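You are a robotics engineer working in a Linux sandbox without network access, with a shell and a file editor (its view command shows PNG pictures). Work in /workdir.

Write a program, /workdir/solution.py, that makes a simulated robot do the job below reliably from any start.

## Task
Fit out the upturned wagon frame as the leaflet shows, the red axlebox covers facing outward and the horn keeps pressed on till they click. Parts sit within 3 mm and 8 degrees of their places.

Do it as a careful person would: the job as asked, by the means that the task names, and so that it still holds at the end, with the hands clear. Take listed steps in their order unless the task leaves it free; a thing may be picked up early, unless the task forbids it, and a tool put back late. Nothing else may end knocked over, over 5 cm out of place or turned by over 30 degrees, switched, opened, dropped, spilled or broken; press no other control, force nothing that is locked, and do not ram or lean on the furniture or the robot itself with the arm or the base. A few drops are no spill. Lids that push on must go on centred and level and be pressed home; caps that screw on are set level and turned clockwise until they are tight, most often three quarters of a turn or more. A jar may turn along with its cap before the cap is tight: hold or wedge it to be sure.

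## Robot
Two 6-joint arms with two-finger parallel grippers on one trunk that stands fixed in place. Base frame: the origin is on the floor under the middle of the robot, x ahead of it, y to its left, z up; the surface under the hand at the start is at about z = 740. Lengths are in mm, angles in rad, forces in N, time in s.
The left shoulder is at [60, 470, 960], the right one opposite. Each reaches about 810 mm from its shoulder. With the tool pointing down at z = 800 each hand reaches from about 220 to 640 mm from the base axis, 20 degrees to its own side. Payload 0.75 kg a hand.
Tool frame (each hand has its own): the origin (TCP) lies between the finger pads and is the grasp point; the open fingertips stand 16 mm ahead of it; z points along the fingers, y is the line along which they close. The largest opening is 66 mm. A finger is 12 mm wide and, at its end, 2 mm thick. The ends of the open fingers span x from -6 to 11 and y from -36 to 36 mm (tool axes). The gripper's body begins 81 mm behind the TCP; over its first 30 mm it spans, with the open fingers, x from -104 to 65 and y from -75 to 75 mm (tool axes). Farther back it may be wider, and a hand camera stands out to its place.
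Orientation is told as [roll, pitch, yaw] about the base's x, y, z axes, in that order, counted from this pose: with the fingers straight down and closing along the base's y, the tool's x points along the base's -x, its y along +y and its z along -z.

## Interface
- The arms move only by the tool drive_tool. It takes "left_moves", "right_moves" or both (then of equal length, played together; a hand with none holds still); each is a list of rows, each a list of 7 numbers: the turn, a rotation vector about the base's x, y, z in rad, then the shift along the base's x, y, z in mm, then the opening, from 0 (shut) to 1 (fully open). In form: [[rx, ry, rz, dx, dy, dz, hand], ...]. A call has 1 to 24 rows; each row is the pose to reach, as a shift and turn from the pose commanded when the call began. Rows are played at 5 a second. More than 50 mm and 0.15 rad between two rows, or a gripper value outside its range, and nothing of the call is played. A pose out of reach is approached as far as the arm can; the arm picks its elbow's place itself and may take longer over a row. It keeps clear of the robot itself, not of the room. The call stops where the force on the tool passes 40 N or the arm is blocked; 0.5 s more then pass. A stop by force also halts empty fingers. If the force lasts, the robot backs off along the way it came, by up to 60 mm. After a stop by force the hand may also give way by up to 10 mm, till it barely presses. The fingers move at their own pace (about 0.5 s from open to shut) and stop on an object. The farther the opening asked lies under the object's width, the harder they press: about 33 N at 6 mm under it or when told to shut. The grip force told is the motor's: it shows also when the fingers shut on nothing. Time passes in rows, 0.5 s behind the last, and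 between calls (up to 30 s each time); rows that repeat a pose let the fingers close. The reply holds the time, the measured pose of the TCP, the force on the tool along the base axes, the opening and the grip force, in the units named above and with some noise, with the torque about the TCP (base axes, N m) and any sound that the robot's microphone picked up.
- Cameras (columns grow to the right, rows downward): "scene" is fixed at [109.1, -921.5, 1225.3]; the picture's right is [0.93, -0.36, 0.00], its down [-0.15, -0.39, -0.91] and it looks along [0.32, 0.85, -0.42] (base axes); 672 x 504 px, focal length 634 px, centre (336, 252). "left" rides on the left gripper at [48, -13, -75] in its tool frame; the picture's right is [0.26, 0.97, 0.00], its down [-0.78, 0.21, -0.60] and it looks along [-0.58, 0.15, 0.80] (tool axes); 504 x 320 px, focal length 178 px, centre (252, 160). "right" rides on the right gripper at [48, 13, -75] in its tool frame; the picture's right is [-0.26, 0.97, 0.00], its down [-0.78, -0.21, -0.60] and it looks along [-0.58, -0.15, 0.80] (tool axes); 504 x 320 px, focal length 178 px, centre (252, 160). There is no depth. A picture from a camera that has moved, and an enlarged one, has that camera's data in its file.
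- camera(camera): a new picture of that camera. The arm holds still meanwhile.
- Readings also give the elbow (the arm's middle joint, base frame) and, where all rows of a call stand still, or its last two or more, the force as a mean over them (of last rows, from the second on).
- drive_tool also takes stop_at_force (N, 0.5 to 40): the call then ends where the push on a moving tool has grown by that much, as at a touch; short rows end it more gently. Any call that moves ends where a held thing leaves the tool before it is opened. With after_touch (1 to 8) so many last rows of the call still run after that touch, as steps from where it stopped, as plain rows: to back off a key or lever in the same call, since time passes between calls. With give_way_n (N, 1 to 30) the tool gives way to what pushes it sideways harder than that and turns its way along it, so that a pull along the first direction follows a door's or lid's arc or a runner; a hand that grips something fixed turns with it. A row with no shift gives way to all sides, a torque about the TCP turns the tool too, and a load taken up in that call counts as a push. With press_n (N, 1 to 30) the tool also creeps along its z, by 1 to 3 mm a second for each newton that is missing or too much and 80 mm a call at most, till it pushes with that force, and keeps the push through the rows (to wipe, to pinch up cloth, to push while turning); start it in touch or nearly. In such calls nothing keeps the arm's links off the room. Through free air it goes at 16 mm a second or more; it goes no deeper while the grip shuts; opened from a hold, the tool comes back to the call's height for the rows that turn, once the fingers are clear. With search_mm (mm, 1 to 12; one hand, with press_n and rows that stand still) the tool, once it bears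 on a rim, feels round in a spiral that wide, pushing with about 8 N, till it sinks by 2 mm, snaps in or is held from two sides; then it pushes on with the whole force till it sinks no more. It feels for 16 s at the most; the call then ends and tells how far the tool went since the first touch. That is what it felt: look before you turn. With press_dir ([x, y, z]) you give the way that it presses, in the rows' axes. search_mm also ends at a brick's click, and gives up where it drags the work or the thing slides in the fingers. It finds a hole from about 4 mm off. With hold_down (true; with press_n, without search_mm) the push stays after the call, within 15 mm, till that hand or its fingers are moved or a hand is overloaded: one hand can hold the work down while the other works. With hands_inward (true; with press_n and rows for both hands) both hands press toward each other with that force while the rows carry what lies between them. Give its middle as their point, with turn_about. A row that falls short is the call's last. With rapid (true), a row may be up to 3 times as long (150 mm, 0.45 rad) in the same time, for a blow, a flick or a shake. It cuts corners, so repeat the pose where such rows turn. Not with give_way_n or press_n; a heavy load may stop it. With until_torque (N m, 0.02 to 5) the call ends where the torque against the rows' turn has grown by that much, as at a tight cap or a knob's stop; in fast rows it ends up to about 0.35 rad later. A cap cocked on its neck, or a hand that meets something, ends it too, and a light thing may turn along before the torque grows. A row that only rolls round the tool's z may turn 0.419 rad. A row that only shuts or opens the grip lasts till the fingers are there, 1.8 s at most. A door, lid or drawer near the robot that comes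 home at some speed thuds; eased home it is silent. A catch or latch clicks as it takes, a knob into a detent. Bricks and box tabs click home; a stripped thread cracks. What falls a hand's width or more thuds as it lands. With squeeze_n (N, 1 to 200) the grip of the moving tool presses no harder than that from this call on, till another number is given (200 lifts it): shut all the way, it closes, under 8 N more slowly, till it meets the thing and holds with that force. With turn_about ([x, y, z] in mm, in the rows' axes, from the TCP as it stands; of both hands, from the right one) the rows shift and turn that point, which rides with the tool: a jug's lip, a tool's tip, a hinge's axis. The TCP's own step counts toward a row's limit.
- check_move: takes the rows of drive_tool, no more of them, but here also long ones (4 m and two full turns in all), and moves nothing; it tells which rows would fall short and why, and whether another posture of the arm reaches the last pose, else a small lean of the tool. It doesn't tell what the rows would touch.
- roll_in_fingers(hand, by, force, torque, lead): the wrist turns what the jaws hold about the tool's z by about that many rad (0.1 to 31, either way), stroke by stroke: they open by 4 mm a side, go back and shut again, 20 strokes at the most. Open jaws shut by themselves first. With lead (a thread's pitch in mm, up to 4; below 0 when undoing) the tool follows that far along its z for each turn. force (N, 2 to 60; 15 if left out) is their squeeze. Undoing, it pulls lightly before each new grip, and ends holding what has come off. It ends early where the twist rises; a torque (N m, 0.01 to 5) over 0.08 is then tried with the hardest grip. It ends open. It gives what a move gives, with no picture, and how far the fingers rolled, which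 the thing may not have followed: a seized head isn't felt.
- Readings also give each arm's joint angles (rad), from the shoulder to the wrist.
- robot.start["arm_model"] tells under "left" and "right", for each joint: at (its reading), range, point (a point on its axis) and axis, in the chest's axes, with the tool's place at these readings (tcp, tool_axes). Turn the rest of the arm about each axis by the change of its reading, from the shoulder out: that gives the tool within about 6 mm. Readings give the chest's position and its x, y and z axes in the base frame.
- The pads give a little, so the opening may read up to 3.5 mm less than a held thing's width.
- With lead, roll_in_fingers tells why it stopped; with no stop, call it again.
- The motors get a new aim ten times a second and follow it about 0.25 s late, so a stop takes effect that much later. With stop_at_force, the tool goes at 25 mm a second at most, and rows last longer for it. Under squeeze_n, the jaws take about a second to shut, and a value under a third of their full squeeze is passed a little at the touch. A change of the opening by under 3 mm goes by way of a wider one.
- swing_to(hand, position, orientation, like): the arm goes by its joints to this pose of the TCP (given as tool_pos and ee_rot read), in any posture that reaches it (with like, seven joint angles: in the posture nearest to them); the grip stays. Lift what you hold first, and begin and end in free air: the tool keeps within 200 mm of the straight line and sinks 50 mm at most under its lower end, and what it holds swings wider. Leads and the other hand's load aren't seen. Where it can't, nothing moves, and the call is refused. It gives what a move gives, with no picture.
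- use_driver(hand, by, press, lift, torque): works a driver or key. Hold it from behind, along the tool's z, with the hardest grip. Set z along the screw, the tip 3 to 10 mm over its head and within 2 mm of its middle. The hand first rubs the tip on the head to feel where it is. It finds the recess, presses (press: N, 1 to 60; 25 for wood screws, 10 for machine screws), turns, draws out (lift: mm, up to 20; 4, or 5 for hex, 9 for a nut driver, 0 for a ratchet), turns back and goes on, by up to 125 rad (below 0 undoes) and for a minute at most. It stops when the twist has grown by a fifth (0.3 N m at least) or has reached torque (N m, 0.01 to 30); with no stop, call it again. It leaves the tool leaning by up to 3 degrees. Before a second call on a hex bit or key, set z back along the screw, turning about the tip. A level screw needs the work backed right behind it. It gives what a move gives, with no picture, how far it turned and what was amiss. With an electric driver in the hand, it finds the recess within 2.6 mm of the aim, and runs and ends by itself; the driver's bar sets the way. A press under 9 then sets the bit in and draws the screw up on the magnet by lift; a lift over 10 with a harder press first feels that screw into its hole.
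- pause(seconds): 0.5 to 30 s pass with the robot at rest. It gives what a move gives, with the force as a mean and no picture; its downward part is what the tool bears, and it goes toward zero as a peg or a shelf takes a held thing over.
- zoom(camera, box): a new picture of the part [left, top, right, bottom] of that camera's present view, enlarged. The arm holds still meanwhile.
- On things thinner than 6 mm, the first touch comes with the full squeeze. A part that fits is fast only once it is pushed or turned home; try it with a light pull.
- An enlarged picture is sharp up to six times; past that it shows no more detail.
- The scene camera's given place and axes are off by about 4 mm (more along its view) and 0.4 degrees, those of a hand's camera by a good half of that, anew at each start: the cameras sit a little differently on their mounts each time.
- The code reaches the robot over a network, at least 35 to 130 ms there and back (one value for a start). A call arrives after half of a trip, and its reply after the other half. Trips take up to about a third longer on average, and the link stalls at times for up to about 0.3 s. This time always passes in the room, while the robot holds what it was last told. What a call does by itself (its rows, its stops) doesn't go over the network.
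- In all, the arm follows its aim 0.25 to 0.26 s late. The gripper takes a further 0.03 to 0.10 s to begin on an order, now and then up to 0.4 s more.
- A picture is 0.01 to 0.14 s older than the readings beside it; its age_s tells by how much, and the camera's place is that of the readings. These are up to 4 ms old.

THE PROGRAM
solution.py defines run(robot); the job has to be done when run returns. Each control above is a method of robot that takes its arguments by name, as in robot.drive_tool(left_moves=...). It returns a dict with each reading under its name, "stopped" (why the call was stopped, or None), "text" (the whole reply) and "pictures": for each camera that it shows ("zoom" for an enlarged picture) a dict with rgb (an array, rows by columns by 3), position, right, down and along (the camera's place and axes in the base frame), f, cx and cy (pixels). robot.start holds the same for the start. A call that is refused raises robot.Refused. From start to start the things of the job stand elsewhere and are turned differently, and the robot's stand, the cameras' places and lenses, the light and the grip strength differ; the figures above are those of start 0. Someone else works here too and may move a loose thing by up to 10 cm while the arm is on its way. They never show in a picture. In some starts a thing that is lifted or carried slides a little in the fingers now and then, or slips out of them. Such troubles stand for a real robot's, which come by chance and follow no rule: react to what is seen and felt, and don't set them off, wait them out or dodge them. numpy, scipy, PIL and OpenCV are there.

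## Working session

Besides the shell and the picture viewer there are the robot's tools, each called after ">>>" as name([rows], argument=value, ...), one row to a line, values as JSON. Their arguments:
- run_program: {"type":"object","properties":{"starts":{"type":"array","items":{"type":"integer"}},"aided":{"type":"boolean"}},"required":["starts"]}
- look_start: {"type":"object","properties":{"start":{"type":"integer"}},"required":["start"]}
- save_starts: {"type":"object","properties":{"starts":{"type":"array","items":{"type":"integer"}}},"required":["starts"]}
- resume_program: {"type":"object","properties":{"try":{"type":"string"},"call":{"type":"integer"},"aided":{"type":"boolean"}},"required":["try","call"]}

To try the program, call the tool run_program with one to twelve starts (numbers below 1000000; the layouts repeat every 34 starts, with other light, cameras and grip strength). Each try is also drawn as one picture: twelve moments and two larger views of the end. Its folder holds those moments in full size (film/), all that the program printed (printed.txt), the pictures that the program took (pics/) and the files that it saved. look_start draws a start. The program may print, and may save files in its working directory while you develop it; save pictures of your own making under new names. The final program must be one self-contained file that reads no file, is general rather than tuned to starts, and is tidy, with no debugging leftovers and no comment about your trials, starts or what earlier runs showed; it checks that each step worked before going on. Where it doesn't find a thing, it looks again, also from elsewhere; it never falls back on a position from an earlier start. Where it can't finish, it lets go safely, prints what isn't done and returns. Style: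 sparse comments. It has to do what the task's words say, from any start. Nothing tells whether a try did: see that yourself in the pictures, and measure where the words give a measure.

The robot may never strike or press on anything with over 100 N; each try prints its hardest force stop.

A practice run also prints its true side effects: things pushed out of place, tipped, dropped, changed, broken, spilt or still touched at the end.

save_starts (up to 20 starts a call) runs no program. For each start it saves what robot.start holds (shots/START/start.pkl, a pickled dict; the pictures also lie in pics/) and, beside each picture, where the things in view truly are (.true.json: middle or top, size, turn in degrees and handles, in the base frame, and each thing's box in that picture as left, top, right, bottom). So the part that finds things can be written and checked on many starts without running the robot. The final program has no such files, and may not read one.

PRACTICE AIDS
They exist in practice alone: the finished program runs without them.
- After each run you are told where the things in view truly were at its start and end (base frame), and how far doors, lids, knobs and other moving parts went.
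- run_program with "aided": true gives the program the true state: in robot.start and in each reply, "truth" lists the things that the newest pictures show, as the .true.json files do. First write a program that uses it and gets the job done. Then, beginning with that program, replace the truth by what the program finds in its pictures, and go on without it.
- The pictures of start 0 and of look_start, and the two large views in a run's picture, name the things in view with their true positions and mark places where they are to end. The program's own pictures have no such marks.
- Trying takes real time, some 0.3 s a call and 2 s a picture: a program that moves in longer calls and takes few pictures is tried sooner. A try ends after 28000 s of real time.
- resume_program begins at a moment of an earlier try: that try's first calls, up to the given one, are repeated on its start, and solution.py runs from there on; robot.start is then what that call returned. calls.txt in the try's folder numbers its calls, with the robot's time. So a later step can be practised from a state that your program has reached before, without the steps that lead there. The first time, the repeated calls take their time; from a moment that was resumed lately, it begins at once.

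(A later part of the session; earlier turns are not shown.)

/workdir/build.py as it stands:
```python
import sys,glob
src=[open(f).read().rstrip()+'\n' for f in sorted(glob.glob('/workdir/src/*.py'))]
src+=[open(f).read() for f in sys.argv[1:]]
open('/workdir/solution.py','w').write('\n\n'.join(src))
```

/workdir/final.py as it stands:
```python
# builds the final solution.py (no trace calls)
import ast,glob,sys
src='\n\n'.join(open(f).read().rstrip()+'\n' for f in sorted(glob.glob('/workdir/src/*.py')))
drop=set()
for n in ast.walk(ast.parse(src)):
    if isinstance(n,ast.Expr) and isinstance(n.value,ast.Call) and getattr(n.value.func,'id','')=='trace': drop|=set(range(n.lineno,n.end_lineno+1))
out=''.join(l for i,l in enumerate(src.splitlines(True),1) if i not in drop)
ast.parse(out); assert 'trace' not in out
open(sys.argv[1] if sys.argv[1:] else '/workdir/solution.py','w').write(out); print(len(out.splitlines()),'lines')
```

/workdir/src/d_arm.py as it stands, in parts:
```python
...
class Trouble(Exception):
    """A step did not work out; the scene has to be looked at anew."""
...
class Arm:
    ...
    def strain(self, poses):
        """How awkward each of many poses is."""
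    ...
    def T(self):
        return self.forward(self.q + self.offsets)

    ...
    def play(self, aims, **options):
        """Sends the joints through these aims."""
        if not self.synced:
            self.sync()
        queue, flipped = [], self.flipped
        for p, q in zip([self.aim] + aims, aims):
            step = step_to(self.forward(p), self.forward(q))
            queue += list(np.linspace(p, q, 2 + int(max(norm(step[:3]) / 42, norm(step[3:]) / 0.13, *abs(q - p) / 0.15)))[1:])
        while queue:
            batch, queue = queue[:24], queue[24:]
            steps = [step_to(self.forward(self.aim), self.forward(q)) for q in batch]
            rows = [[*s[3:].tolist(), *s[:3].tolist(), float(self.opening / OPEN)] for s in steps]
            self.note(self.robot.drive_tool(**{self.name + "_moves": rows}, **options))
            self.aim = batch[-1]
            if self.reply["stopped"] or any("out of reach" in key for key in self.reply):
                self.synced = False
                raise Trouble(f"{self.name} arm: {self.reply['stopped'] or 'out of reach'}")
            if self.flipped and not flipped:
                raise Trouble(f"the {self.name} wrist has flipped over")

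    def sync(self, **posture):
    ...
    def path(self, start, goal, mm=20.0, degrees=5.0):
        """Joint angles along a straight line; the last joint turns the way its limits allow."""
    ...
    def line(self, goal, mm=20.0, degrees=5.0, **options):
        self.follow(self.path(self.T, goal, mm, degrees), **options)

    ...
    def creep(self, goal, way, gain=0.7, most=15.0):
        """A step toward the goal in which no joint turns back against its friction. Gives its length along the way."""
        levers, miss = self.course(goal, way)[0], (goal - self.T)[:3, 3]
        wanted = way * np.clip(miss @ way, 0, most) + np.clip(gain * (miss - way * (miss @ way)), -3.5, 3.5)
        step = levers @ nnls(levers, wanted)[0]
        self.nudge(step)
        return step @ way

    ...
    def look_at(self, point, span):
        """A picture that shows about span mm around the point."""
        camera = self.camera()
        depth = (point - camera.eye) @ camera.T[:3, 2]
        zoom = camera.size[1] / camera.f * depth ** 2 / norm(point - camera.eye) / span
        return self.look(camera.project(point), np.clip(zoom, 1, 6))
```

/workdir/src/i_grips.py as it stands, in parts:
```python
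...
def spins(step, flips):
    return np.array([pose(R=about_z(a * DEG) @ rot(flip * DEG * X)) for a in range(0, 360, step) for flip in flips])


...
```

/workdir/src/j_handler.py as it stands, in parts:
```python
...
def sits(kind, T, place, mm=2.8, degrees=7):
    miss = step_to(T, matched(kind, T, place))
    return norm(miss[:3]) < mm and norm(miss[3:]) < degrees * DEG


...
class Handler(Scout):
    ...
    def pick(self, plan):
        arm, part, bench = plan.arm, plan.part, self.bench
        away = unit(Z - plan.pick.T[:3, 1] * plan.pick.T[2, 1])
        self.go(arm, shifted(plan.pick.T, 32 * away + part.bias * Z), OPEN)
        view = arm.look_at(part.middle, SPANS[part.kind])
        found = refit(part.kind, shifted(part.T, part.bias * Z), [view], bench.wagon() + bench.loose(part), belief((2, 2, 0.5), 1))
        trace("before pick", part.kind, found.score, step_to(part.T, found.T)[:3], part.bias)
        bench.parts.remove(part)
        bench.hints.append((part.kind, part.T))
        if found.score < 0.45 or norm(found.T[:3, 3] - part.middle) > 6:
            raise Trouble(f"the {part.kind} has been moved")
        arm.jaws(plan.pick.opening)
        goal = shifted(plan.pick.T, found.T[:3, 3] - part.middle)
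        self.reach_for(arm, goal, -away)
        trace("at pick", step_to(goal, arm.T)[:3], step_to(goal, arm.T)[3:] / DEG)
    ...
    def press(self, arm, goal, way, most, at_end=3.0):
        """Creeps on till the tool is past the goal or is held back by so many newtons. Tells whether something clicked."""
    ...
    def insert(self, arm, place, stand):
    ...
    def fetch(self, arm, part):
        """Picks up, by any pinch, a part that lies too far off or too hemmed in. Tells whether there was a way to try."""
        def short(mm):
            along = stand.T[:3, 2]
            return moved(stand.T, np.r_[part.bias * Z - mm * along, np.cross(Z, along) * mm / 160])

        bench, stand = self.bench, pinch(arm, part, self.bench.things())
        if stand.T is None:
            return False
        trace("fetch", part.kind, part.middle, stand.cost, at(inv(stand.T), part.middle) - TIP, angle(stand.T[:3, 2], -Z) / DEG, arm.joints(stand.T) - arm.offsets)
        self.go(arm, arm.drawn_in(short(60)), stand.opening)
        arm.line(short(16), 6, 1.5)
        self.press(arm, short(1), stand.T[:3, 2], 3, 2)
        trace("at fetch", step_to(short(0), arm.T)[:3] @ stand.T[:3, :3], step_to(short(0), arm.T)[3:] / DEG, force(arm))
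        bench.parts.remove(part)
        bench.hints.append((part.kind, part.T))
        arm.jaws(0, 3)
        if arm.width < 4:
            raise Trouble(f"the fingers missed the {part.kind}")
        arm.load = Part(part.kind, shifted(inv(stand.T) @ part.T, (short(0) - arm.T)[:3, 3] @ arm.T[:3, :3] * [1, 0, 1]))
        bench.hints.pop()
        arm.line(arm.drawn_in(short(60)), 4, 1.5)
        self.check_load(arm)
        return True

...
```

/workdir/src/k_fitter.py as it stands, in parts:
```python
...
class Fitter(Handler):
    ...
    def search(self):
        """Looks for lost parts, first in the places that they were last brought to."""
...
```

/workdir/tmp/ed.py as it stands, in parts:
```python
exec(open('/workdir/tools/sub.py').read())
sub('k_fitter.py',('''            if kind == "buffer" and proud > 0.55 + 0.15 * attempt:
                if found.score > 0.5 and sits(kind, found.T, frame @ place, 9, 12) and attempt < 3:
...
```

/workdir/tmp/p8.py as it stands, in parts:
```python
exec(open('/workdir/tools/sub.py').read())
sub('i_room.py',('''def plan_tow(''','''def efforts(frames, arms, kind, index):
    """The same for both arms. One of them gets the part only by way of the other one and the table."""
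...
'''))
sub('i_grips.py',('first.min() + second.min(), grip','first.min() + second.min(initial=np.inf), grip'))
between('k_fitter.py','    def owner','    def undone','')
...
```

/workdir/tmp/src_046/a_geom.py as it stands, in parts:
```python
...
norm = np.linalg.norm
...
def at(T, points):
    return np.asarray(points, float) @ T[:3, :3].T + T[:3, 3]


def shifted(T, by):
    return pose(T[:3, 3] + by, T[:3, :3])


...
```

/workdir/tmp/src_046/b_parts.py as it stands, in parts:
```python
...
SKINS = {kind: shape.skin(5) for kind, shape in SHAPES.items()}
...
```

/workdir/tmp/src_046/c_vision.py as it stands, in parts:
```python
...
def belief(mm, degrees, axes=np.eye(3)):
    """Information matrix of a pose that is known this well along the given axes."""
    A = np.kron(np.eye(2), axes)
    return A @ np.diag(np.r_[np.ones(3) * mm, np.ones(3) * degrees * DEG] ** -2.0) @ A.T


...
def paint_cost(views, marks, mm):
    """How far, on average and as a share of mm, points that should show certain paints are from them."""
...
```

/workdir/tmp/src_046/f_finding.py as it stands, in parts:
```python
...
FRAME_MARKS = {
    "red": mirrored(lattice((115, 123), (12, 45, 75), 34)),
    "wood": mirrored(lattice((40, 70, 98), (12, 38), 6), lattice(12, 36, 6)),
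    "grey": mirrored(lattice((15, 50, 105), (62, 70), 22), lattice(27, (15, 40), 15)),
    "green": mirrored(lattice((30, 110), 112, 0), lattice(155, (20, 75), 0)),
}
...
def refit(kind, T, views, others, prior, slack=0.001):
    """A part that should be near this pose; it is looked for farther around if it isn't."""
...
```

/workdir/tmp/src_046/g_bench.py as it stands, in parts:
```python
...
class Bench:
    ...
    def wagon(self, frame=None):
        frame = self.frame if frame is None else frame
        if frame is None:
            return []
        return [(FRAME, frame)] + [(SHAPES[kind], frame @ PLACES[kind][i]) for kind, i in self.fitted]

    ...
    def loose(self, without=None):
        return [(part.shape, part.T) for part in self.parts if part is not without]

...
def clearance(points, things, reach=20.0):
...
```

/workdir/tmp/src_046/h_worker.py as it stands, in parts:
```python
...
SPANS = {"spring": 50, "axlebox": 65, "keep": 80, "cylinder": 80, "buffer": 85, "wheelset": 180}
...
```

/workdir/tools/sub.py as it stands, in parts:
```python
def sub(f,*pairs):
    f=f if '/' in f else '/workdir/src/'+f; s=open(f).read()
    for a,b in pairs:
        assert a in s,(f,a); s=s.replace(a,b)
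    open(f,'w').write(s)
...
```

```bash
cd /workdir && cat src/h_worker.py src/g_bench.py; cat exp/resc.py exp/p.py exp/full.py
```

```text
# ---------------------------------------------------------------- moving about and looking

SPANS = {"spring": 50, "axlebox": 65, "keep": 80, "cylinder": 80, "buffer": 85, "wheelset": 180}


class Scout:
    """Moves the arms through free air and keeps the picture of the bench up to date."""

    whim = 0.0  # how much of a say chance has in choices, so that what has failed is tried another way

    def __init__(self, robot):
        self.robot = robot
        self.arms = [Arm(robot, "left"), Arm(robot, "right")]
        self.bench, self.busy = Bench(), self.arms[0]

    def room(self, arm, T, things):
        load = [at(arm.load.T, SKINS[arm.load.kind])] if arm.load else []
        return gap(at(T, np.vstack([PALM_SKIN, finger_skin(arm.width), *load])), things)

    def route(self, arm, goal):
        """The lowest way to the goal that stays clear of everything."""
        start, things = arm.T, self.bench.things()
        ends = [(T[:3, 3], self.room(arm, T, things) - 1.5) for T in (start, goal)]

        def clear(q):
            T = arm.forward(q + arm.offsets)
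            return self.room(arm, T, things) >= min(16, *(room + 0.15 * norm(T[:3, 3] - p) for p, room in ends))

        for height in (0, 70, 100, 130, 170, 220, 280):
            back = max(height - 170, 0) * X
            stops = [start] + [arm.drawn_in(shifted(T, (TABLE + height - T[2, 3]) * Z - back))
                               for T in (start, goal) if T[2, 3] < TABLE + height] + [goal]
            legs = [arm.path(a, b, 32, 7) for a, b in zip(stops, stops[1:])]
            if all(clear(q) for leg in legs for q in leg):
                return [q for leg in legs for q in leg + leg[-1:]][:-1]
        raise Trouble(f"no clear way for the {arm.name} arm")

    def park(self, arm):
        home = pose((290, 540 * arm.side, 1000), DOWN)
        if norm(arm.T[:3, 3] - home[:3, 3]) > 50:
            self.busy = arm
            arm.follow(self.route(arm, home))

    def go(self, arm, goal, opening=None):
        for other in self.arms:
            if other is not arm:
                self.park(other)
        self.busy = arm
        if opening and opening != arm.opening:
            arm.jaws(opening)
        arm.follow(self.route(arm, goal))

    def facing(self, arm, point, distance, turn=0.0, lean=0.0, sway=0.0):
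        """A pose from which the camera sees the point beside the fingertips."""
        R = about_z(heading(point - arm.shoulder)) @ rot([sway * DEG, -lean * DEG, 0]) @ about_z(turn * DEG) @ DOWN
        return pose(point - R @ (arm.mount[:3, 3] + distance * unit(np.array([-0.25, 0.06 * arm.side, 1]))), R)

    def face(self, arm, point, distance, turn=0.0, lean=0.0):
        for more, tilt in sorted(itertools.product((0, 50, 100), range(-20, 65, 4)),
                                 key=lambda option: option[0] + abs(option[1] - lean)):
            T = self.facing(arm, point, distance + more, turn, tilt)
            if arm.reaches(T, 15) and self.room(arm, T, self.bench.things()) > 18:
                return self.go(arm, T)
        raise Trouble(f"the {arm.name} camera can't get there")

    def viewpoint(self, arm, point, distance, earlier=(), without=None):
        """A pose near the present one with a free sight of the point, well apart from earlier views."""
        options, things = [], self.bench.things(without)
        for more, turn, lean, sway in itertools.product((0, 50, 110), (0, 50, -50, 100, -100), (-12, 0, 15, 30, 45),
                                                        (0, 20, -20, 35, -35)):
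            T = self.facing(arm, point, distance + more, turn, lean, sway)
            if arm.reaches(T, 10):
                sight = at(T, arm.mount[:3, 3]) - point
                alike = sum(max(0, 42 * DEG - angle(sight, view.eye - point)) for view in earlier)
                cost = 6 * alike + 2 * angle(sight, Z) ** 2 + 0.4 * norm(arm.joints(T) - arm.q) + more / 50
                options.append((cost + RANDOM.uniform(0, 0.4 * self.whim), T))
        marks, best = point + circle(7, 4, 6), (np.inf, None)
        for cost, T in sorted(options, key=lambda option: option[0]):
            if cost < best[0] and self.room(arm, T, things) > 15:
                eye = at(T, arm.mount[:3, 3])
                hidden = np.any([shape.hides(at(inv(place), eye), at(inv(place), marks)) for shape, place in things], 0)
                best = min(best, (cost + 3 * hidden.mean(), T), key=lambda option: option[0])
        if best[1] is None:
            raise Trouble(f"the {arm.name} camera can't get there")
        return best[1]

    def sight_frame(self, arm):
        """Looks for the frame before the arm is calibrated."""
        for x, y, turn in ((490, 0, 40), (480, 140, 20), (480, -140, 60), (400, 0, 0), (580, 0, 40)):
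            self.face(arm, np.array([x, y, TABLE]), 400, turn * arm.side, 20)
            picture = arm.look().source
            arm.gains = white_balance(picture["rgb"])
            view = arm.view(picture)
            found = spot_frame([view], strewn(8000, (520, 0, TABLE), (230, 320, 10)), 1.0)
            if found.score > 0.6 and found.count > 350:
                return view, found
        raise Trouble("the wagon frame is not to be seen")

    def calibrate(self):
        """Finds the cameras' mounts and the joints' offsets from views of the frame."""
        sightings, targets = [], {}
        for arm in self.arms:
            first, found = self.sight_frame(arm)
            views, readings, fingers = [first], [], []
            for distance, turn, lean in ((260, 0, 25), (230, -70, 0), (300, 0, 0), (230, 75, 0), (300, 130, 0)):
                self.face(arm, found.T[:3, 3] + 30 * Z, distance, turn * arm.side, lean)
                readings.append(arm.rest(1.0))
                views.append(arm.look())
                if abs(turn) < 100:
                    fingers.append(arm.look(first.centre - [0, 10], 2.5))
            fit_told(arm, readings, views[1:])
            if fit_mount(arm, fingers).score < 0.8:
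                raise Trouble(f"the {arm.name} fingers are not to be seen")
            if found.T[:3, 0] @ targets.setdefault("frame", found.T)[:3, 0] < 0:
                found.T = found.T @ pose(R=about_z(np.pi))
            for k, old in enumerate(views):
                view = arm.view(old.source)
                guesses = scatter(np.array([targets["frame"] if k else found.T] * 300), 5, 1)
                sightings.append((arm, view, "frame", spot_frame([view], guesses, 0.5)))
                misses = fit_offsets(sightings, targets)
        if (misses > 15).sum() > 1 or max(abs(arm.offsets[0]) for arm in self.arms) > 4.5 * DEG:
            raise Trouble("the views of the frame don't agree")
        self.bench.frame = targets["frame"]
        return [sighting[:2] for sighting in sightings]

    def recalibrate(self, shots):
        """Refines the calibration with the boards, which lie at other reaches than the frame."""
        targets = {"frame": self.bench.frame, **self.bench.boards}
        for _ in range(2):
            sightings = []
            for arm, old in shots:
                view = arm.view(old.source)
                for name, shape in (("frame", FRAME), (arm.name, BOARD)):
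                    if norm(view.eye - targets[name][:3, 3]) < 480:
                        found = fit(shape, targets[name], [view], prior=belief(3, 0.5), reaches=(4, 2))
                        if found.score > 0.6 and found.count > 60:
                            sightings.append((arm, view, name, found))
            fit_offsets(sightings, targets)
        self.bench.frame, self.bench.boards = targets.pop("frame"), targets

    def sweep(self, arm, vary=0.0):
        """Pictures of this arm's half of the table: whole ones and enlarged ones."""
        whole, enlarged = [], []
        for x, y, lean in ((350, 120, 0), (455, 150, 0), (540, 180, 6), (600, 220, 20),
                           (600, 420, 20), (550, 420, 3), (455, 420, 0), (350, 400, 0)):
            dx, dy, turn = RANDOM.uniform(-1, 1, 3) * vary * (45, 60, 0.5)
            self.go(arm, arm.drawn_in(pose((x + dx, (y + dy) * arm.side, 1015), rot([0, -lean * DEG, turn]) @ DOWN)), OPEN)
            whole.append(arm.look())
            enlarged += [arm.look((u, 0), 2) for u in (0, whole[0].size[0])]
        return [(arm, view) for view in whole], [(arm, view) for view in enlarged]

    def map_fixtures(self, whole):
        bench, views = self.bench, [view for _, view in whole]
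        for arm in {arm for arm, _ in whole}:
            board = spot_board([view for by, view in whole if by is arm], arm.side)
            if board is not None:
                bench.boards[arm.name] = board
        if bench.leaflet is None:
            bench.leaflet, bench.outline = spot_leaflet(views), table_outline(views)
        if bench.leaflet is None or len(bench.boards) < 2:
            raise Trouble("the boards or the leaflet are not to be seen")

    def nearest(self, point):
        return min(self.arms, key=lambda arm: norm(point - arm.shoulder) + 60 * arm.side)

    def inspect(self, kinds, T, arm=None):
        """Looks at a spot from two or more sides and notes the part that is there."""
        bench, point, views = self.bench, T[:3, 3], []
        arm = arm or self.nearest(point)
        span = max(SPANS[kind] for kind in kinds)
        others = bench.known()
        while len(views) < 4:
            self.go(arm, self.viewpoint(arm, point, 150 + 0.4 * span, views), OPEN)
            views.append(arm.look_at(point, span))
            if len(views) < 2:
                continue
            if "wheelset" in kinds:
                kind, found = "wheelset", refit("wheelset", T, views[-2:], others, belief((4, 4, 2), (1, 1, 4)), 0.2)
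            else:
                kind, found = locate(kinds, views[-2:], point, bench, others)
            trace("inspect", kind, found.score, found.T[:3, 3], angle(found.T[:3, 2], Z) / DEG)
            if found.score > 0.55:
                return bench.add(kind, found.T)
            if kind is None and len(views) > 2:
                break
        return None

    def survey(self, arms, shots=None, vary=0.0):
        """Looks over the table for all parts whose place isn't known."""
        bench, whole, enlarged = self.bench, [], []
        for arm in arms:
            more = self.sweep(arm, vary)
            whole, enlarged = whole + more[0], enlarged + more[1]
        if shots:
            self.map_fixtures(whole)
            self.recalibrate(shots + whole)
        views = [arm.view(view.source) for arm, view in enlarged]
        for T in spot_wheelsets(views, bench) if bench.missing("wheelset") else ():
            if clearance(T[None, :3, 3], bench.loose()) > 5:
                self.inspect(("wheelset",), T)
        cells, votes = clues(views, bench)
        while True:
            spots = []
            for family, kinds in enumerate(FAMILIES):
                own = votes[..., family]
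                for _ in range(sum(max(bench.missing(kind), 0) for kind in kinds)):
                    if own.max() > 0.33:
                        near = norm(cells - cells.reshape(-1, 3)[own.argmax()], axis=2) < (15, 22, 32)[family]
                        blobs = ndimage.label(near & (own > 0.5 * own.max()))[0]
                        spots.append((cells[blobs == blobs.flat[own.argmax()]].mean(0), kinds))
                        own[near] = 0
            if not spots:
                return
            for point, kinds in sorted(spots, key=lambda spot: -spot[0][1]):
                if clearance(point[None], bench.loose()) > 2:
                    self.inspect(kinds, pose(point))
# ---------------------------------------------------------------- what is known of the bench

class Part:
    def __init__(self, kind, T):
        self.kind, self.T, self.shape = kind, T, SHAPES[kind]
        self.bias = 0.0  # how much higher than it stands the nearest arm sees it
        self.stays = False  # it can't be taken out of the frame's way

    @property
    def middle(self):
        return self.T[:3, 3]


class Bench:
    def __init__(self):
        self.frame = self.leaflet = self.outline = None
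        self.boards = {}
        self.parts = []
        self.stalls = []  # where wheelsets have stood on a board; there is no room for them elsewhere
        self.fitted = set()
        self.hints = []  # kinds and last poses of parts that have to be looked at again

    def wagon(self, frame=None):
        frame = self.frame if frame is None else frame
        if frame is None:
            return []
        return [(FRAME, frame)] + [(SHAPES[kind], frame @ PLACES[kind][i]) for kind, i in self.fitted]

    def wooden(self):
        return [(BOARD, T) for T in self.boards.values()] + [(FLOOR, self.frame)]

    def known(self):
        """All that is no ground for a part to lie on."""
        return [(IRONWORK, self.frame), *self.wagon()[1:], *self.loose(), (LEAFLET, self.leaflet)]

    def fixtures(self):
        pegs = [(PEGS, self.boards["right"])] if "right" in self.boards else []
        return [(BOARD, T) for T in self.boards.values()] + pegs + ([] if self.leaflet is None else [(LEAFLET, self.leaflet)])

    def loose(self, without=None):
        return [(part.shape, part.T) for part in self.parts if part is not without]

    def things(self, without=None):
        return self.wagon() + self.fixtures() + self.loose(without)

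    def off_boards(self, points):
        """The distance from the nearest board, below 0 on one."""
        gaps = [(abs(at(inv(T), points)[..., :2]) - BOARD.high[:2]).max(-1) for T in self.boards.values()]
        return np.min(gaps + [np.full(points.shape[:-1], 500.0)], 0)

    def room(self, points):
        """How much room the boards and the leaflet leave."""
        sheet = at(inv(self.leaflet), points)
        return np.minimum(self.off_boards(points), np.maximum(-sheet[..., 0], abs(sheet[..., 1]) - 212) - 20)

    def height(self, points):
        return TABLE + np.where(self.off_boards(points) < 0, BOARD.high[2], 6.0 * self.on_frame(points))

    def on_frame(self, points):
        return (abs(at(inv(self.frame), points)[..., :2]) < (END, 78)).all(-1)

    def carries(self, part):
        return self.on_frame(at(part.T, part.shape.hull)).any()

    def move_frame(self, T):
        """Notes the frame's new pose; what lies on it has gone along."""
        T = on_table(*T[:2, 3], heading(T[:, 0] * (T[:, 0] @ self.frame[:, 0])))
        for part in filter(self.carries, self.parts):
            part.T = T @ inv(self.frame) @ part.T
        self.frame = T

    def inside(self, points):
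        """The distance from the table's edge."""
        return -(points[..., :2] @ self.outline[:, :2].T + self.outline[:, 2]).max(-1)

    def add(self, kind, T):
        part = Part(kind, T)
        points = at(T, SKINS[kind])
        ground = np.where(self.off_boards(points) < -1.5, self.height(points), TABLE)
        gap = (points[:, 2] - ground).min()
        if abs(gap) < 4.5:
            part.T, part.bias = shifted(T, -gap * Z), gap
        if kind == "wheelset" and self.off_boards(part.middle) < 0:
            self.stalls.append(part.T)
        self.parts.append(part)
        return part

    def missing(self, kind):
        known = [k for k, _ in self.fitted] + [part.kind for part in self.parts]
        return len(PLACES[kind]) - known.count(kind)


def clearance(points, things, reach=20.0):
    least = reach
    low, high = points.min(0) - reach, points.max(0) + reach
    for shape, T in things:
        corners = at(T, shape.bounds)
        first, last = corners.min(0), corners.max(0)
        if (first < high).all() and (last > low).all():
            near = points[((points > first - reach) & (points < last + reach)).all(1)]
            if len(near):
                least = min(least, shape.distance(at(inv(T), near), max(least, 0.1)).min())
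    return least


def gap(points, things, reach=20.0):
    """The clearance from things and from the table."""
    return min(clearance(points, things, reach), points[:, 2].min() - TABLE)
def main(r):
    J=restore(Fitter,r,STATE); B=J.bench
    for w in WHERE:
        p=min(B.parts,key=lambda p:norm(p.middle[:2]-w))
        try: print(p.kind,w,J.rescue(p))
        except Trouble as e: print(p.kind,w,'TROUBLE',e); J.recover()
        J.follow_hints()
    print([k for k in ORDER if B.missing(k)])
    if FLIP:
        A=J.arms[1]; LOUD[0]=True
        q=np.array([0.3,0.3,2.0,0.1,0.5,0.2]); J.go(A,A.forward(q+A.offsets)); print(A.T[:3,3])
        try: A.follow([q*[1,1,1,1,t,1] for t in np.linspace(1,-1.2,20)])
        except Trouble as e: print('TROUBLE',e)
        print(A.reply['right_joint angles']); J.recover(); print(A.reply['right_joint angles'],A.flipped)
STATE='046_start35/S191'; FLIP=True; WHERE=[(640,-375),(327,-293),(676,-352),(590,-228),(405,356)]
_step=Fitter.step
def step(J):
    if J.surveyed: save(J,'S%d'%J.robot.n)
    _step(J)
Fitter.step=step
def report(r):
    T=open('trace.txt').read().splitlines()
    print('; '.join(l.replace('TROUBLE ','')[:70] for l in T if 'TROUBLE' in l)[:700])
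def main(r):
    J=restore(Fitter,r,RESUME) if RESUME else Fitter(r)
    if not RESUME: J.start0={**r.start,'pictures':{k:{**p,'rgb':np.zeros_like(p['rgb'])[:,:,:1].repeat(3,2)} for k,p in r.start['pictures'].items() if k!='scene'}}
    try: J.work()
    finally: report(r)
RESUME=None
```

```bash
cd /workdir && ls runs | tail -5; grep -n -A14 "^.*fetch axlebox" runs/047*/trace.txt runs/048*/trace.txt | cut -c1-170 | grep -v inspect | head -70
```

```text
046_start45
046_start53
046_start57
047_start53
048_start35
runs/047_start53/trace.txt:22:226 262s fetch axlebox [731.5 -271.8 750.1] 7.19 [0.6 -1.5 -3.6] 43.58 [0.3 1.1 1.0 -0.0 0.3 0.1]
runs/047_start53/trace.txt-23-230 270s press [1.9 -7.2 9.7] 0.71 15.93 
runs/047_start53/trace.txt-24-231 271s press [1.4 -5.3 5.8] 0.00 15.64 
runs/047_start53/trace.txt-25-232 272s press [1.0 -3.4 4.6] 1.36 16.21 
runs/047_start53/trace.txt-26-233 273s press [0.6 -1.9 1.4] 0.74 16.88 
runs/047_start53/trace.txt-27-234 274s press [-0.3 0.1 0.4] 1.95 16.86 
runs/047_start53/trace.txt-28-235 274s press [-0.5 0.8 -2.3] 1.44 16.49 
runs/047_start53/trace.txt-29-235 274s at fetch [0.9 0.1 1.3] [-0.9 3.7 -0.2] [-18.3 -4.7 4.8]
runs/047_start53/trace.txt-30-238 280s in hand 0.80 [-1.1 1.0 0.7] [-8.0 -1.7 -4.0]
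runs/047_start53/trace.txt-31-240 286s in hand 0.94 [0.3 0.4 -0.5] [-2.4 -0.3 -1.7]
runs/047_start53/trace.txt-32-246 292s glided [-0.1 0.1 0.4] [1.0 -0.3 1.5] 502.10
runs/047_start53/trace.txt-33-247 293s press [0.1 0.5 3.6] 0.34 4.80 
runs/047_start53/trace.txt-34-248 294s press [0.2 0.1 0.8] 0.69 4.50 
runs/047_start53/trace.txt-35-249 295s press [0.4 1.1 0.1] 4.37 6.40 
--
runs/047_start53/trace.txt:69:323 398s fetch axlebox [651.3 -319.9 760.0] 5.06 [-0.2 -0.7 -3.0] 8.72 [0.3 1.1 0.8 -0.0 1.1 -1.2]
runs/047_start53/trace.txt-70-327 406s press [0.7 -0.6 12.4] 1.45 4.20 
runs/047_start53/trace.txt-71-328 407s press [0.1 1.1 11.1] 3.84 3.85 
runs/047_start53/trace.txt-72-329 408s at fetch [-0.5 -2.7 -11.6] [-0.1 0.4 -0.1] [-8.8 -3.3 2.3]
runs/047_start53/trace.txt-73-335 421s find frame 0.87 975 [-0.0 -0.2 0.3] [0.0 0.0 -0.2]
--
runs/048_start35/trace.txt:35:259 319s fetch axlebox [676.2 -352.0 750.1] 5.58 [-0.6 -0.4 -2.6] 14.15 [0.2 1.1 0.8 0.0 1.0 -1.0]
runs/048_start35/trace.txt-36-264 333s press [-0.1 -3.4 11.0] 0.96 8.28 
runs/048_start35/trace.txt-37-265 334s press [-0.2 -3.0 8.6] 1.91 7.54 
runs/048_start35/trace.txt-38-266 335s press [-0.1 -0.9 6.2] 2.18 7.92 
runs/048_start35/trace.txt-39-267 336s press [-0.5 -1.6 2.3] 1.13 6.58 
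runs/048_start35/trace.txt-40-268 336s press [-0.4 1.2 0.1] 1.45 7.56 
runs/048_start35/trace.txt-41-269 337s press [-0.6 1.6 -0.5] 3.34 5.30 
runs/048_start35/trace.txt-42-270 338s at fetch [-1.3 -1.1 0.1] [-0.2 1.0 0.2] [-1.4 0.3 2.8]
runs/048_start35/trace.txt-43-273 344s in hand 0.45 [0.6 -0.4 -0.9] [5.5 0.3 1.2]
runs/048_start35/trace.txt-44-275 347s in hand 0.90 [0.1 -0.4 -0.0] [8.6 -0.1 4.3]
runs/048_start35/trace.txt-45-281 353s glided [0.2 0.6 0.9] [1.2 -1.0 1.8] 537.87
runs/048_start35/trace.txt-46-282 354s press [-0.3 -0.1 3.2] 0.00 2.90 
runs/048_start35/trace.txt-47-283 355s press [-0.5 -0.0 0.0] 0.00 4.40 
runs/048_start35/trace.txt-48-284 356s press [-0.4 0.3 -0.2] 4.68 7.90 
runs/048_start35/trace.txt:50:292 365s fetch axlebox [590.4 -228.5 760.1] 4.07 [0.2 -1.4 -3.8] 3.87 [0.4 1.0 0.9 0.0 1.2 1.4]
runs/048_start35/trace.txt-51-296 374s press [0.3 -3.0 11.1] 1.06 6.61 
runs/048_start35/trace.txt-52-297 375s press [-1.3 -0.1 11.0] 5.51 9.23 
runs/048_start35/trace.txt-53-298 376s at fetch [1.1 1.4 -11.9] [-0.2 0.4 -0.1] [-2.0 -0.7 7.2]
runs/048_start35/trace.txt-54-304 389s find frame 0.85 824 [-0.1 -0.1 0.2] [-0.0 -0.1 -0.0]
runs/048_start35/trace.txt-56-309 398s fetch buffer [411.1 352.1 761.6] 3.52 [0.5 -0.1 -4.1] 5.57 [-0.3 0.4 2.1 -0.0 0.6 1.2]
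runs/048_start35/trace.txt-57-315 414s press [-1.7 -1.9 10.3] 0.00 4.40 
runs/048_start35/trace.txt-58-316 414s press [-1.2 -1.8 8.5] 2.02 3.56 
runs/048_start35/trace.txt-59-317 415s press [-0.9 -1.5 4.9] 0.87 4.09 
runs/048_start35/trace.txt-60-318 416s press [-1.2 -1.9 1.7] 0.52 3.75 
runs/048_start35/trace.txt-61-319 417s press [-1.1 -2.1 -1.1] 0.74 3.80 
runs/048_start35/trace.txt-62-320 418s press [-0.5 -1.9 -2.0] 0.92 3.22 
runs/048_start35/trace.txt-63-320 418s at fetch [0.4 -2.1 0.8] [0.3 0.8 -0.1] [2.9 0.0 3.5]
runs/048_start35/trace.txt-64-328 430s find frame 0.85 779 [-0.2 0.3 -0.0] [0.0 -0.0 0.1]
```

```bash
cd /workdir && cat tools/sub.py && python - <<'E'
import sys; sys.path.insert(0,'tools')
from sub import sub
sub('src/j_handler.py',("""        arm.line(short(16), 6, 1.5)
        self.press(arm, short(1), stand.T[:3, 2], 3, 2)""","""        arm.line(short(24), 6, 1.5)
        arm.creep(short(17), stand.T[:3, 2])
        self.press(arm, short(1), stand.T[:3, 2], 7, 2)"""))
sub('src/d_arm.py',("""            if self.reply["stopped"] or any("out of reach" in key for key in self.reply):
                self.synced = False
                raise Trouble(f"{self.name} arm: {self.reply['stopped'] or 'out of reach'}")
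            if self.flipped and not flipped:
                raise Trouble(f"the {self.name} wrist has flipped over")
""","""            astray = any("out of reach" in key for key in self.reply) or self.flipped > flipped
            if self.reply["stopped"] or astray:
                self.synced = False
                raise Trouble(f"{self.name} arm: {self.reply['stopped'] or 'out of reach'}")
"""))
E
grep -n "cost" src/f_finding.py | head; python final.py tmp/final.py && python tools/unused.py tmp/final.py; awk 'length>130{print FILENAME": "FNR": "length}' tmp/final.py
```

```text
def sub(f,*pairs):
    f=f if '/' in f else '/workdir/src/'+f; s=open(f).read()
    for a,b in pairs:
        assert a in s,(f,a); s=s.replace(a,b)
    open(f,'w').write(s)
def between(f,a,b,new):
    f=f if '/' in f else '/workdir/src/'+f; s=open(f).read(); i=s.index(a); j=s.index(b,i+1) if b else len(s)
    open(f,'w').write(s[:i]+new+s[j:])
31:    T, cost = search(paint_cost(views, FRAME_MARKS, 25), poses, (14, 14, 10 * loose), (3 * loose, 3 * loose, 8))
39:    T, cost = search(paint_cost(views, BOARD_MARKS, 40), poses, (12, 12, 0), (0, 0, 5), size=150)
40:    return T if cost < 0.25 else None
45:    T, cost = search(paint_cost(views, LEAFLET_MARKS, 60), poses, (15, 15, 0), (0, 0, 5), size=150)
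46:    return T if cost < 0.3 else None
2459 lines
local spot_frame cost
long [(1729, 131), (1896, 136), (1915, 137), (1951, 131), (2323, 135)]
tmp/final.py: 1729: 131
tmp/final.py: 1896: 136
tmp/final.py: 1915: 137
tmp/final.py: 1951: 131
tmp/final.py: 2323: 135
```

```bash
cd /workdir && sed -n 25,36p src/f_finding.py; for n in 1729 1896 1915 1951 2323; do sed -n ${n}p tmp/final.py; done
```

```text
                              lattice(0, (-221, 221), (20, 90, 160, 230))]) @ rot(29 * DEG * Y).T,
}


def spot_frame(views, poses, loose=0.0):
    """The frame, by its paints and then by its edges. Loose is for a camera whose pose is not yet known well."""
    T, cost = search(paint_cost(views, FRAME_MARKS, 25), poses, (14, 14, 10 * loose), (3 * loose, 3 * loose, 8))
    prior = belief((20, 20, 0.5 + 20 * loose), (0.15 + 6 * loose, 0.15 + 6 * loose, 10))
    starts = [T, *scatter(np.array([T] * 3), 3 * np.array([1, 1, loose]), 2 * np.array([loose, loose, 1]))]
    return max((fit(FRAME, start, views, prior=prior, reaches=(8, 5, 3, 2)) for start in starts), key=lambda f: f.score)


            options.append((norm(off) / 2 + np.ptp(held) / 5 + beyond / 10 + (tilt / 40) ** 2 + 6 * T[2, 1] ** 2, T, np.ptp(held)))
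        poses = [T @ spin for T in bench.stalls if clearance(at(T, SKINS[kind]), bench.loose(part)) > 8 for spin in spins(24, (0, 180))]
        penalties.append(costs.min() + np.minimum(1.5 * direct, 11 + np.minimum(arm.strain(halfway), 5) + 9 * (stances[:, 2, 2] < -0.5)))
        found = refit(part.kind, shifted(part.T, part.bias * Z), [view], bench.wagon() + bench.loose(part), belief((2, 2, 0.5), 1))
            if aside.cost < excess and not sits(kind, aside.part.T, aside.put.place, 25, 20) and self.regrips < (2 if plan.arm else 3):
```

```bash
cd /workdir && python - <<'E'
import sys; sys.path.insert(0,'tools')
from sub import sub
sub('f_finding.py',("""    T, cost = search(paint_cost(views, FRAME_MARKS, 25)""","""    T, _ = search(paint_cost(views, FRAME_MARKS, 25)"""))
sub('i_grips.py',("""            options.append((norm(off) / 2 + np.ptp(held) / 5 + beyond / 10 + (tilt / 40) ** 2 + 6 * T[2, 1] ** 2, T, np.ptp(held)))
""","""            cost = norm(off) / 2 + np.ptp(held) / 5 + beyond / 10 + (tilt / 40) ** 2 + 6 * T[2, 1] ** 2
            options.append((cost, T, np.ptp(held)))
"""))
sub('i_room.py',("""        poses = [T @ spin for T in bench.stalls if clearance(at(T, SKINS[kind]), bench.loose(part)) > 8 for spin in spins(24, (0, 180))]
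""","""        poses = [T @ spin for T in bench.stalls if clearance(at(T, SKINS[kind]), bench.loose(part)) > 8
                 for spin in spins(24, (0, 180))]
"""),("""        penalties.append(costs.min() + np.minimum(1.5 * direct, 11 + np.minimum(arm.strain(halfway), 5) + 9 * (stances[:, 2, 2] < -0.5)))
""","""        indirect = 11 + np.minimum(arm.strain(halfway), 5) + 9 * (stances[:, 2, 2] < -0.5)
        penalties.append(costs.min() + np.minimum(1.5 * direct, indirect))
"""))
sub('j_handler.py',("""        view = arm.look_at(part.middle, SPANS[part.kind])
        found = refit(part.kind, shifted(part.T, part.bias * Z), [view], bench.wagon() + bench.loose(part), belief((2, 2, 0.5), 1))
""","""        view, others = arm.look_at(part.middle, SPANS[part.kind]), bench.wagon() + bench.loose(part)
        found = refit(part.kind, shifted(part.T, part.bias * Z), [view], others, belief((2, 2, 0.5), 1))
"""))
sub('k_fitter.py',("""            if aside.cost < excess and not sits(kind, aside.part.T, aside.put.place, 25, 20) and self.regrips < (2 if plan.arm else 3):
""","""            helps = aside.cost < excess and not sits(kind, aside.part.T, aside.put.place, 25, 20)
            if helps and self.regrips < (2 if plan.arm else 3):
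"""))
E
cat > exp/p.py <<'E'
STATE='046_start35/S191'; FLIP=True; WHERE=[(590,-228),(640,-375),(405,356)]
E
python build.py exp/log.py exp/resc.py exp/p.py
```

```text
(no output)
```

>>> resume_program(try="046_start35", call=191)

```text
start 35: the program ran to its end; ended at 377 s after 105 calls; force stops 0; side effects: none; picture: runs/049_start35/film.png
truly, at the start (base frame, mm): wagon frame middle [535.0, 6.0, 774.0], turned -82.0 degrees; axlebox middle [588.0, -226.0, 760.0], turned 131.0 degrees; buffer middle [348.0, 339.0, 762.0], turned 3.0 degrees; axle spring middle [332.0, -100.0, 749.0], turned -84.0 degrees; axlebox middle [298.0, -181.0, 750.0], turned 177.0 degrees; buffer middle [353.0, 244.0, 762.0], turned 3.0 degrees; axle spring middle [383.0, -292.0, 759.0], turned -175.0 degrees; axlebox middle [672.0, -350.0, 750.0], turned -105.0 degrees; buffer middle [405.0, 356.0, 762.0], turned -177.0 degrees; axle spring middle [352.0, -31.0, 749.0], turned -13.0 degrees; axlebox middle [401.0, -66.0, 750.0], turned -62.0 degrees; buffer middle [410.0, 261.0, 762.0], turned -177.0 degrees; wheelset middle [532.0, 356.0, 781.0], turned -87.0 degrees; wheelset middle [537.0, 256.0, 781.0], turned -87.0 degrees; brake cylinder middle [565.0, -335.0, 771.0], turned -112.0 degrees; horn keep middle [323.0, -291.0, 746.0], turned -90.0 degrees
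truly, at the end (base frame, mm): wagon frame middle [535.0, 6.0, 774.0], turned -82.0 degrees; axlebox middle [396.0, -378.0, 760.0], turned 120.0 degrees; buffer middle [348.0, 339.0, 762.0], turned 3.0 degrees; axle spring middle [332.0, -100.0, 749.0], turned -84.0 degrees; axlebox middle [298.0, -181.0, 750.0], turned 177.0 degrees; buffer middle [353.0, 244.0, 762.0], turned 3.0 degrees; axle spring middle [382.0, -292.0, 759.0], turned -175.0 degrees; axlebox middle [672.0, -350.0, 750.0], turned -105.0 degrees; buffer middle [371.0, 445.0, 752.0], turned -105.0 degrees; axlebox middle [401.0, -66.0, 750.0], turned -62.0 degrees; buffer middle [410.0, 261.0, 762.0], turned -177.0 degrees; wheelset middle [532.0, 356.0, 781.0], turned -87.0 degrees; wheelset middle [537.0, 256.0, 781.0], turned -87.0 degrees; horn keep middle [323.0, -291.0, 746.0], turned -90.0 degrees; horn keep middle [431.0, -505.0, 746.0], turned -154.0 degrees; horn keep middle [598.0, -285.0, 756.0], turned 12.0 degrees
axlebox (590, -228) True
spring (640, -375) True
buffer (405, 356) True
['cylinder']
[ 475.34 -329.37  840.5 ]
TROUBLE right arm: out of reach
[0.298, 0.3, 0.0, 2.004, 0.101, -0.599, 0.199]
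296 377s find frame 0.84 906 [-0.1 -0.3 0.0] [-0.0 -0.1 0.0]
[0.773, 0.67, 0.0, 1.03, 0.037, 1.103, 0.052] False
cpu 9 rss 217
```

```bash
cd /workdir && python build.py exp/log.py exp/full.py && rm -rf tmp/src_050 && cp -r src tmp/src_050; df -h /workdir | tail -1
```

```text
/dev/vda        252G   13G   70G  15% /
```

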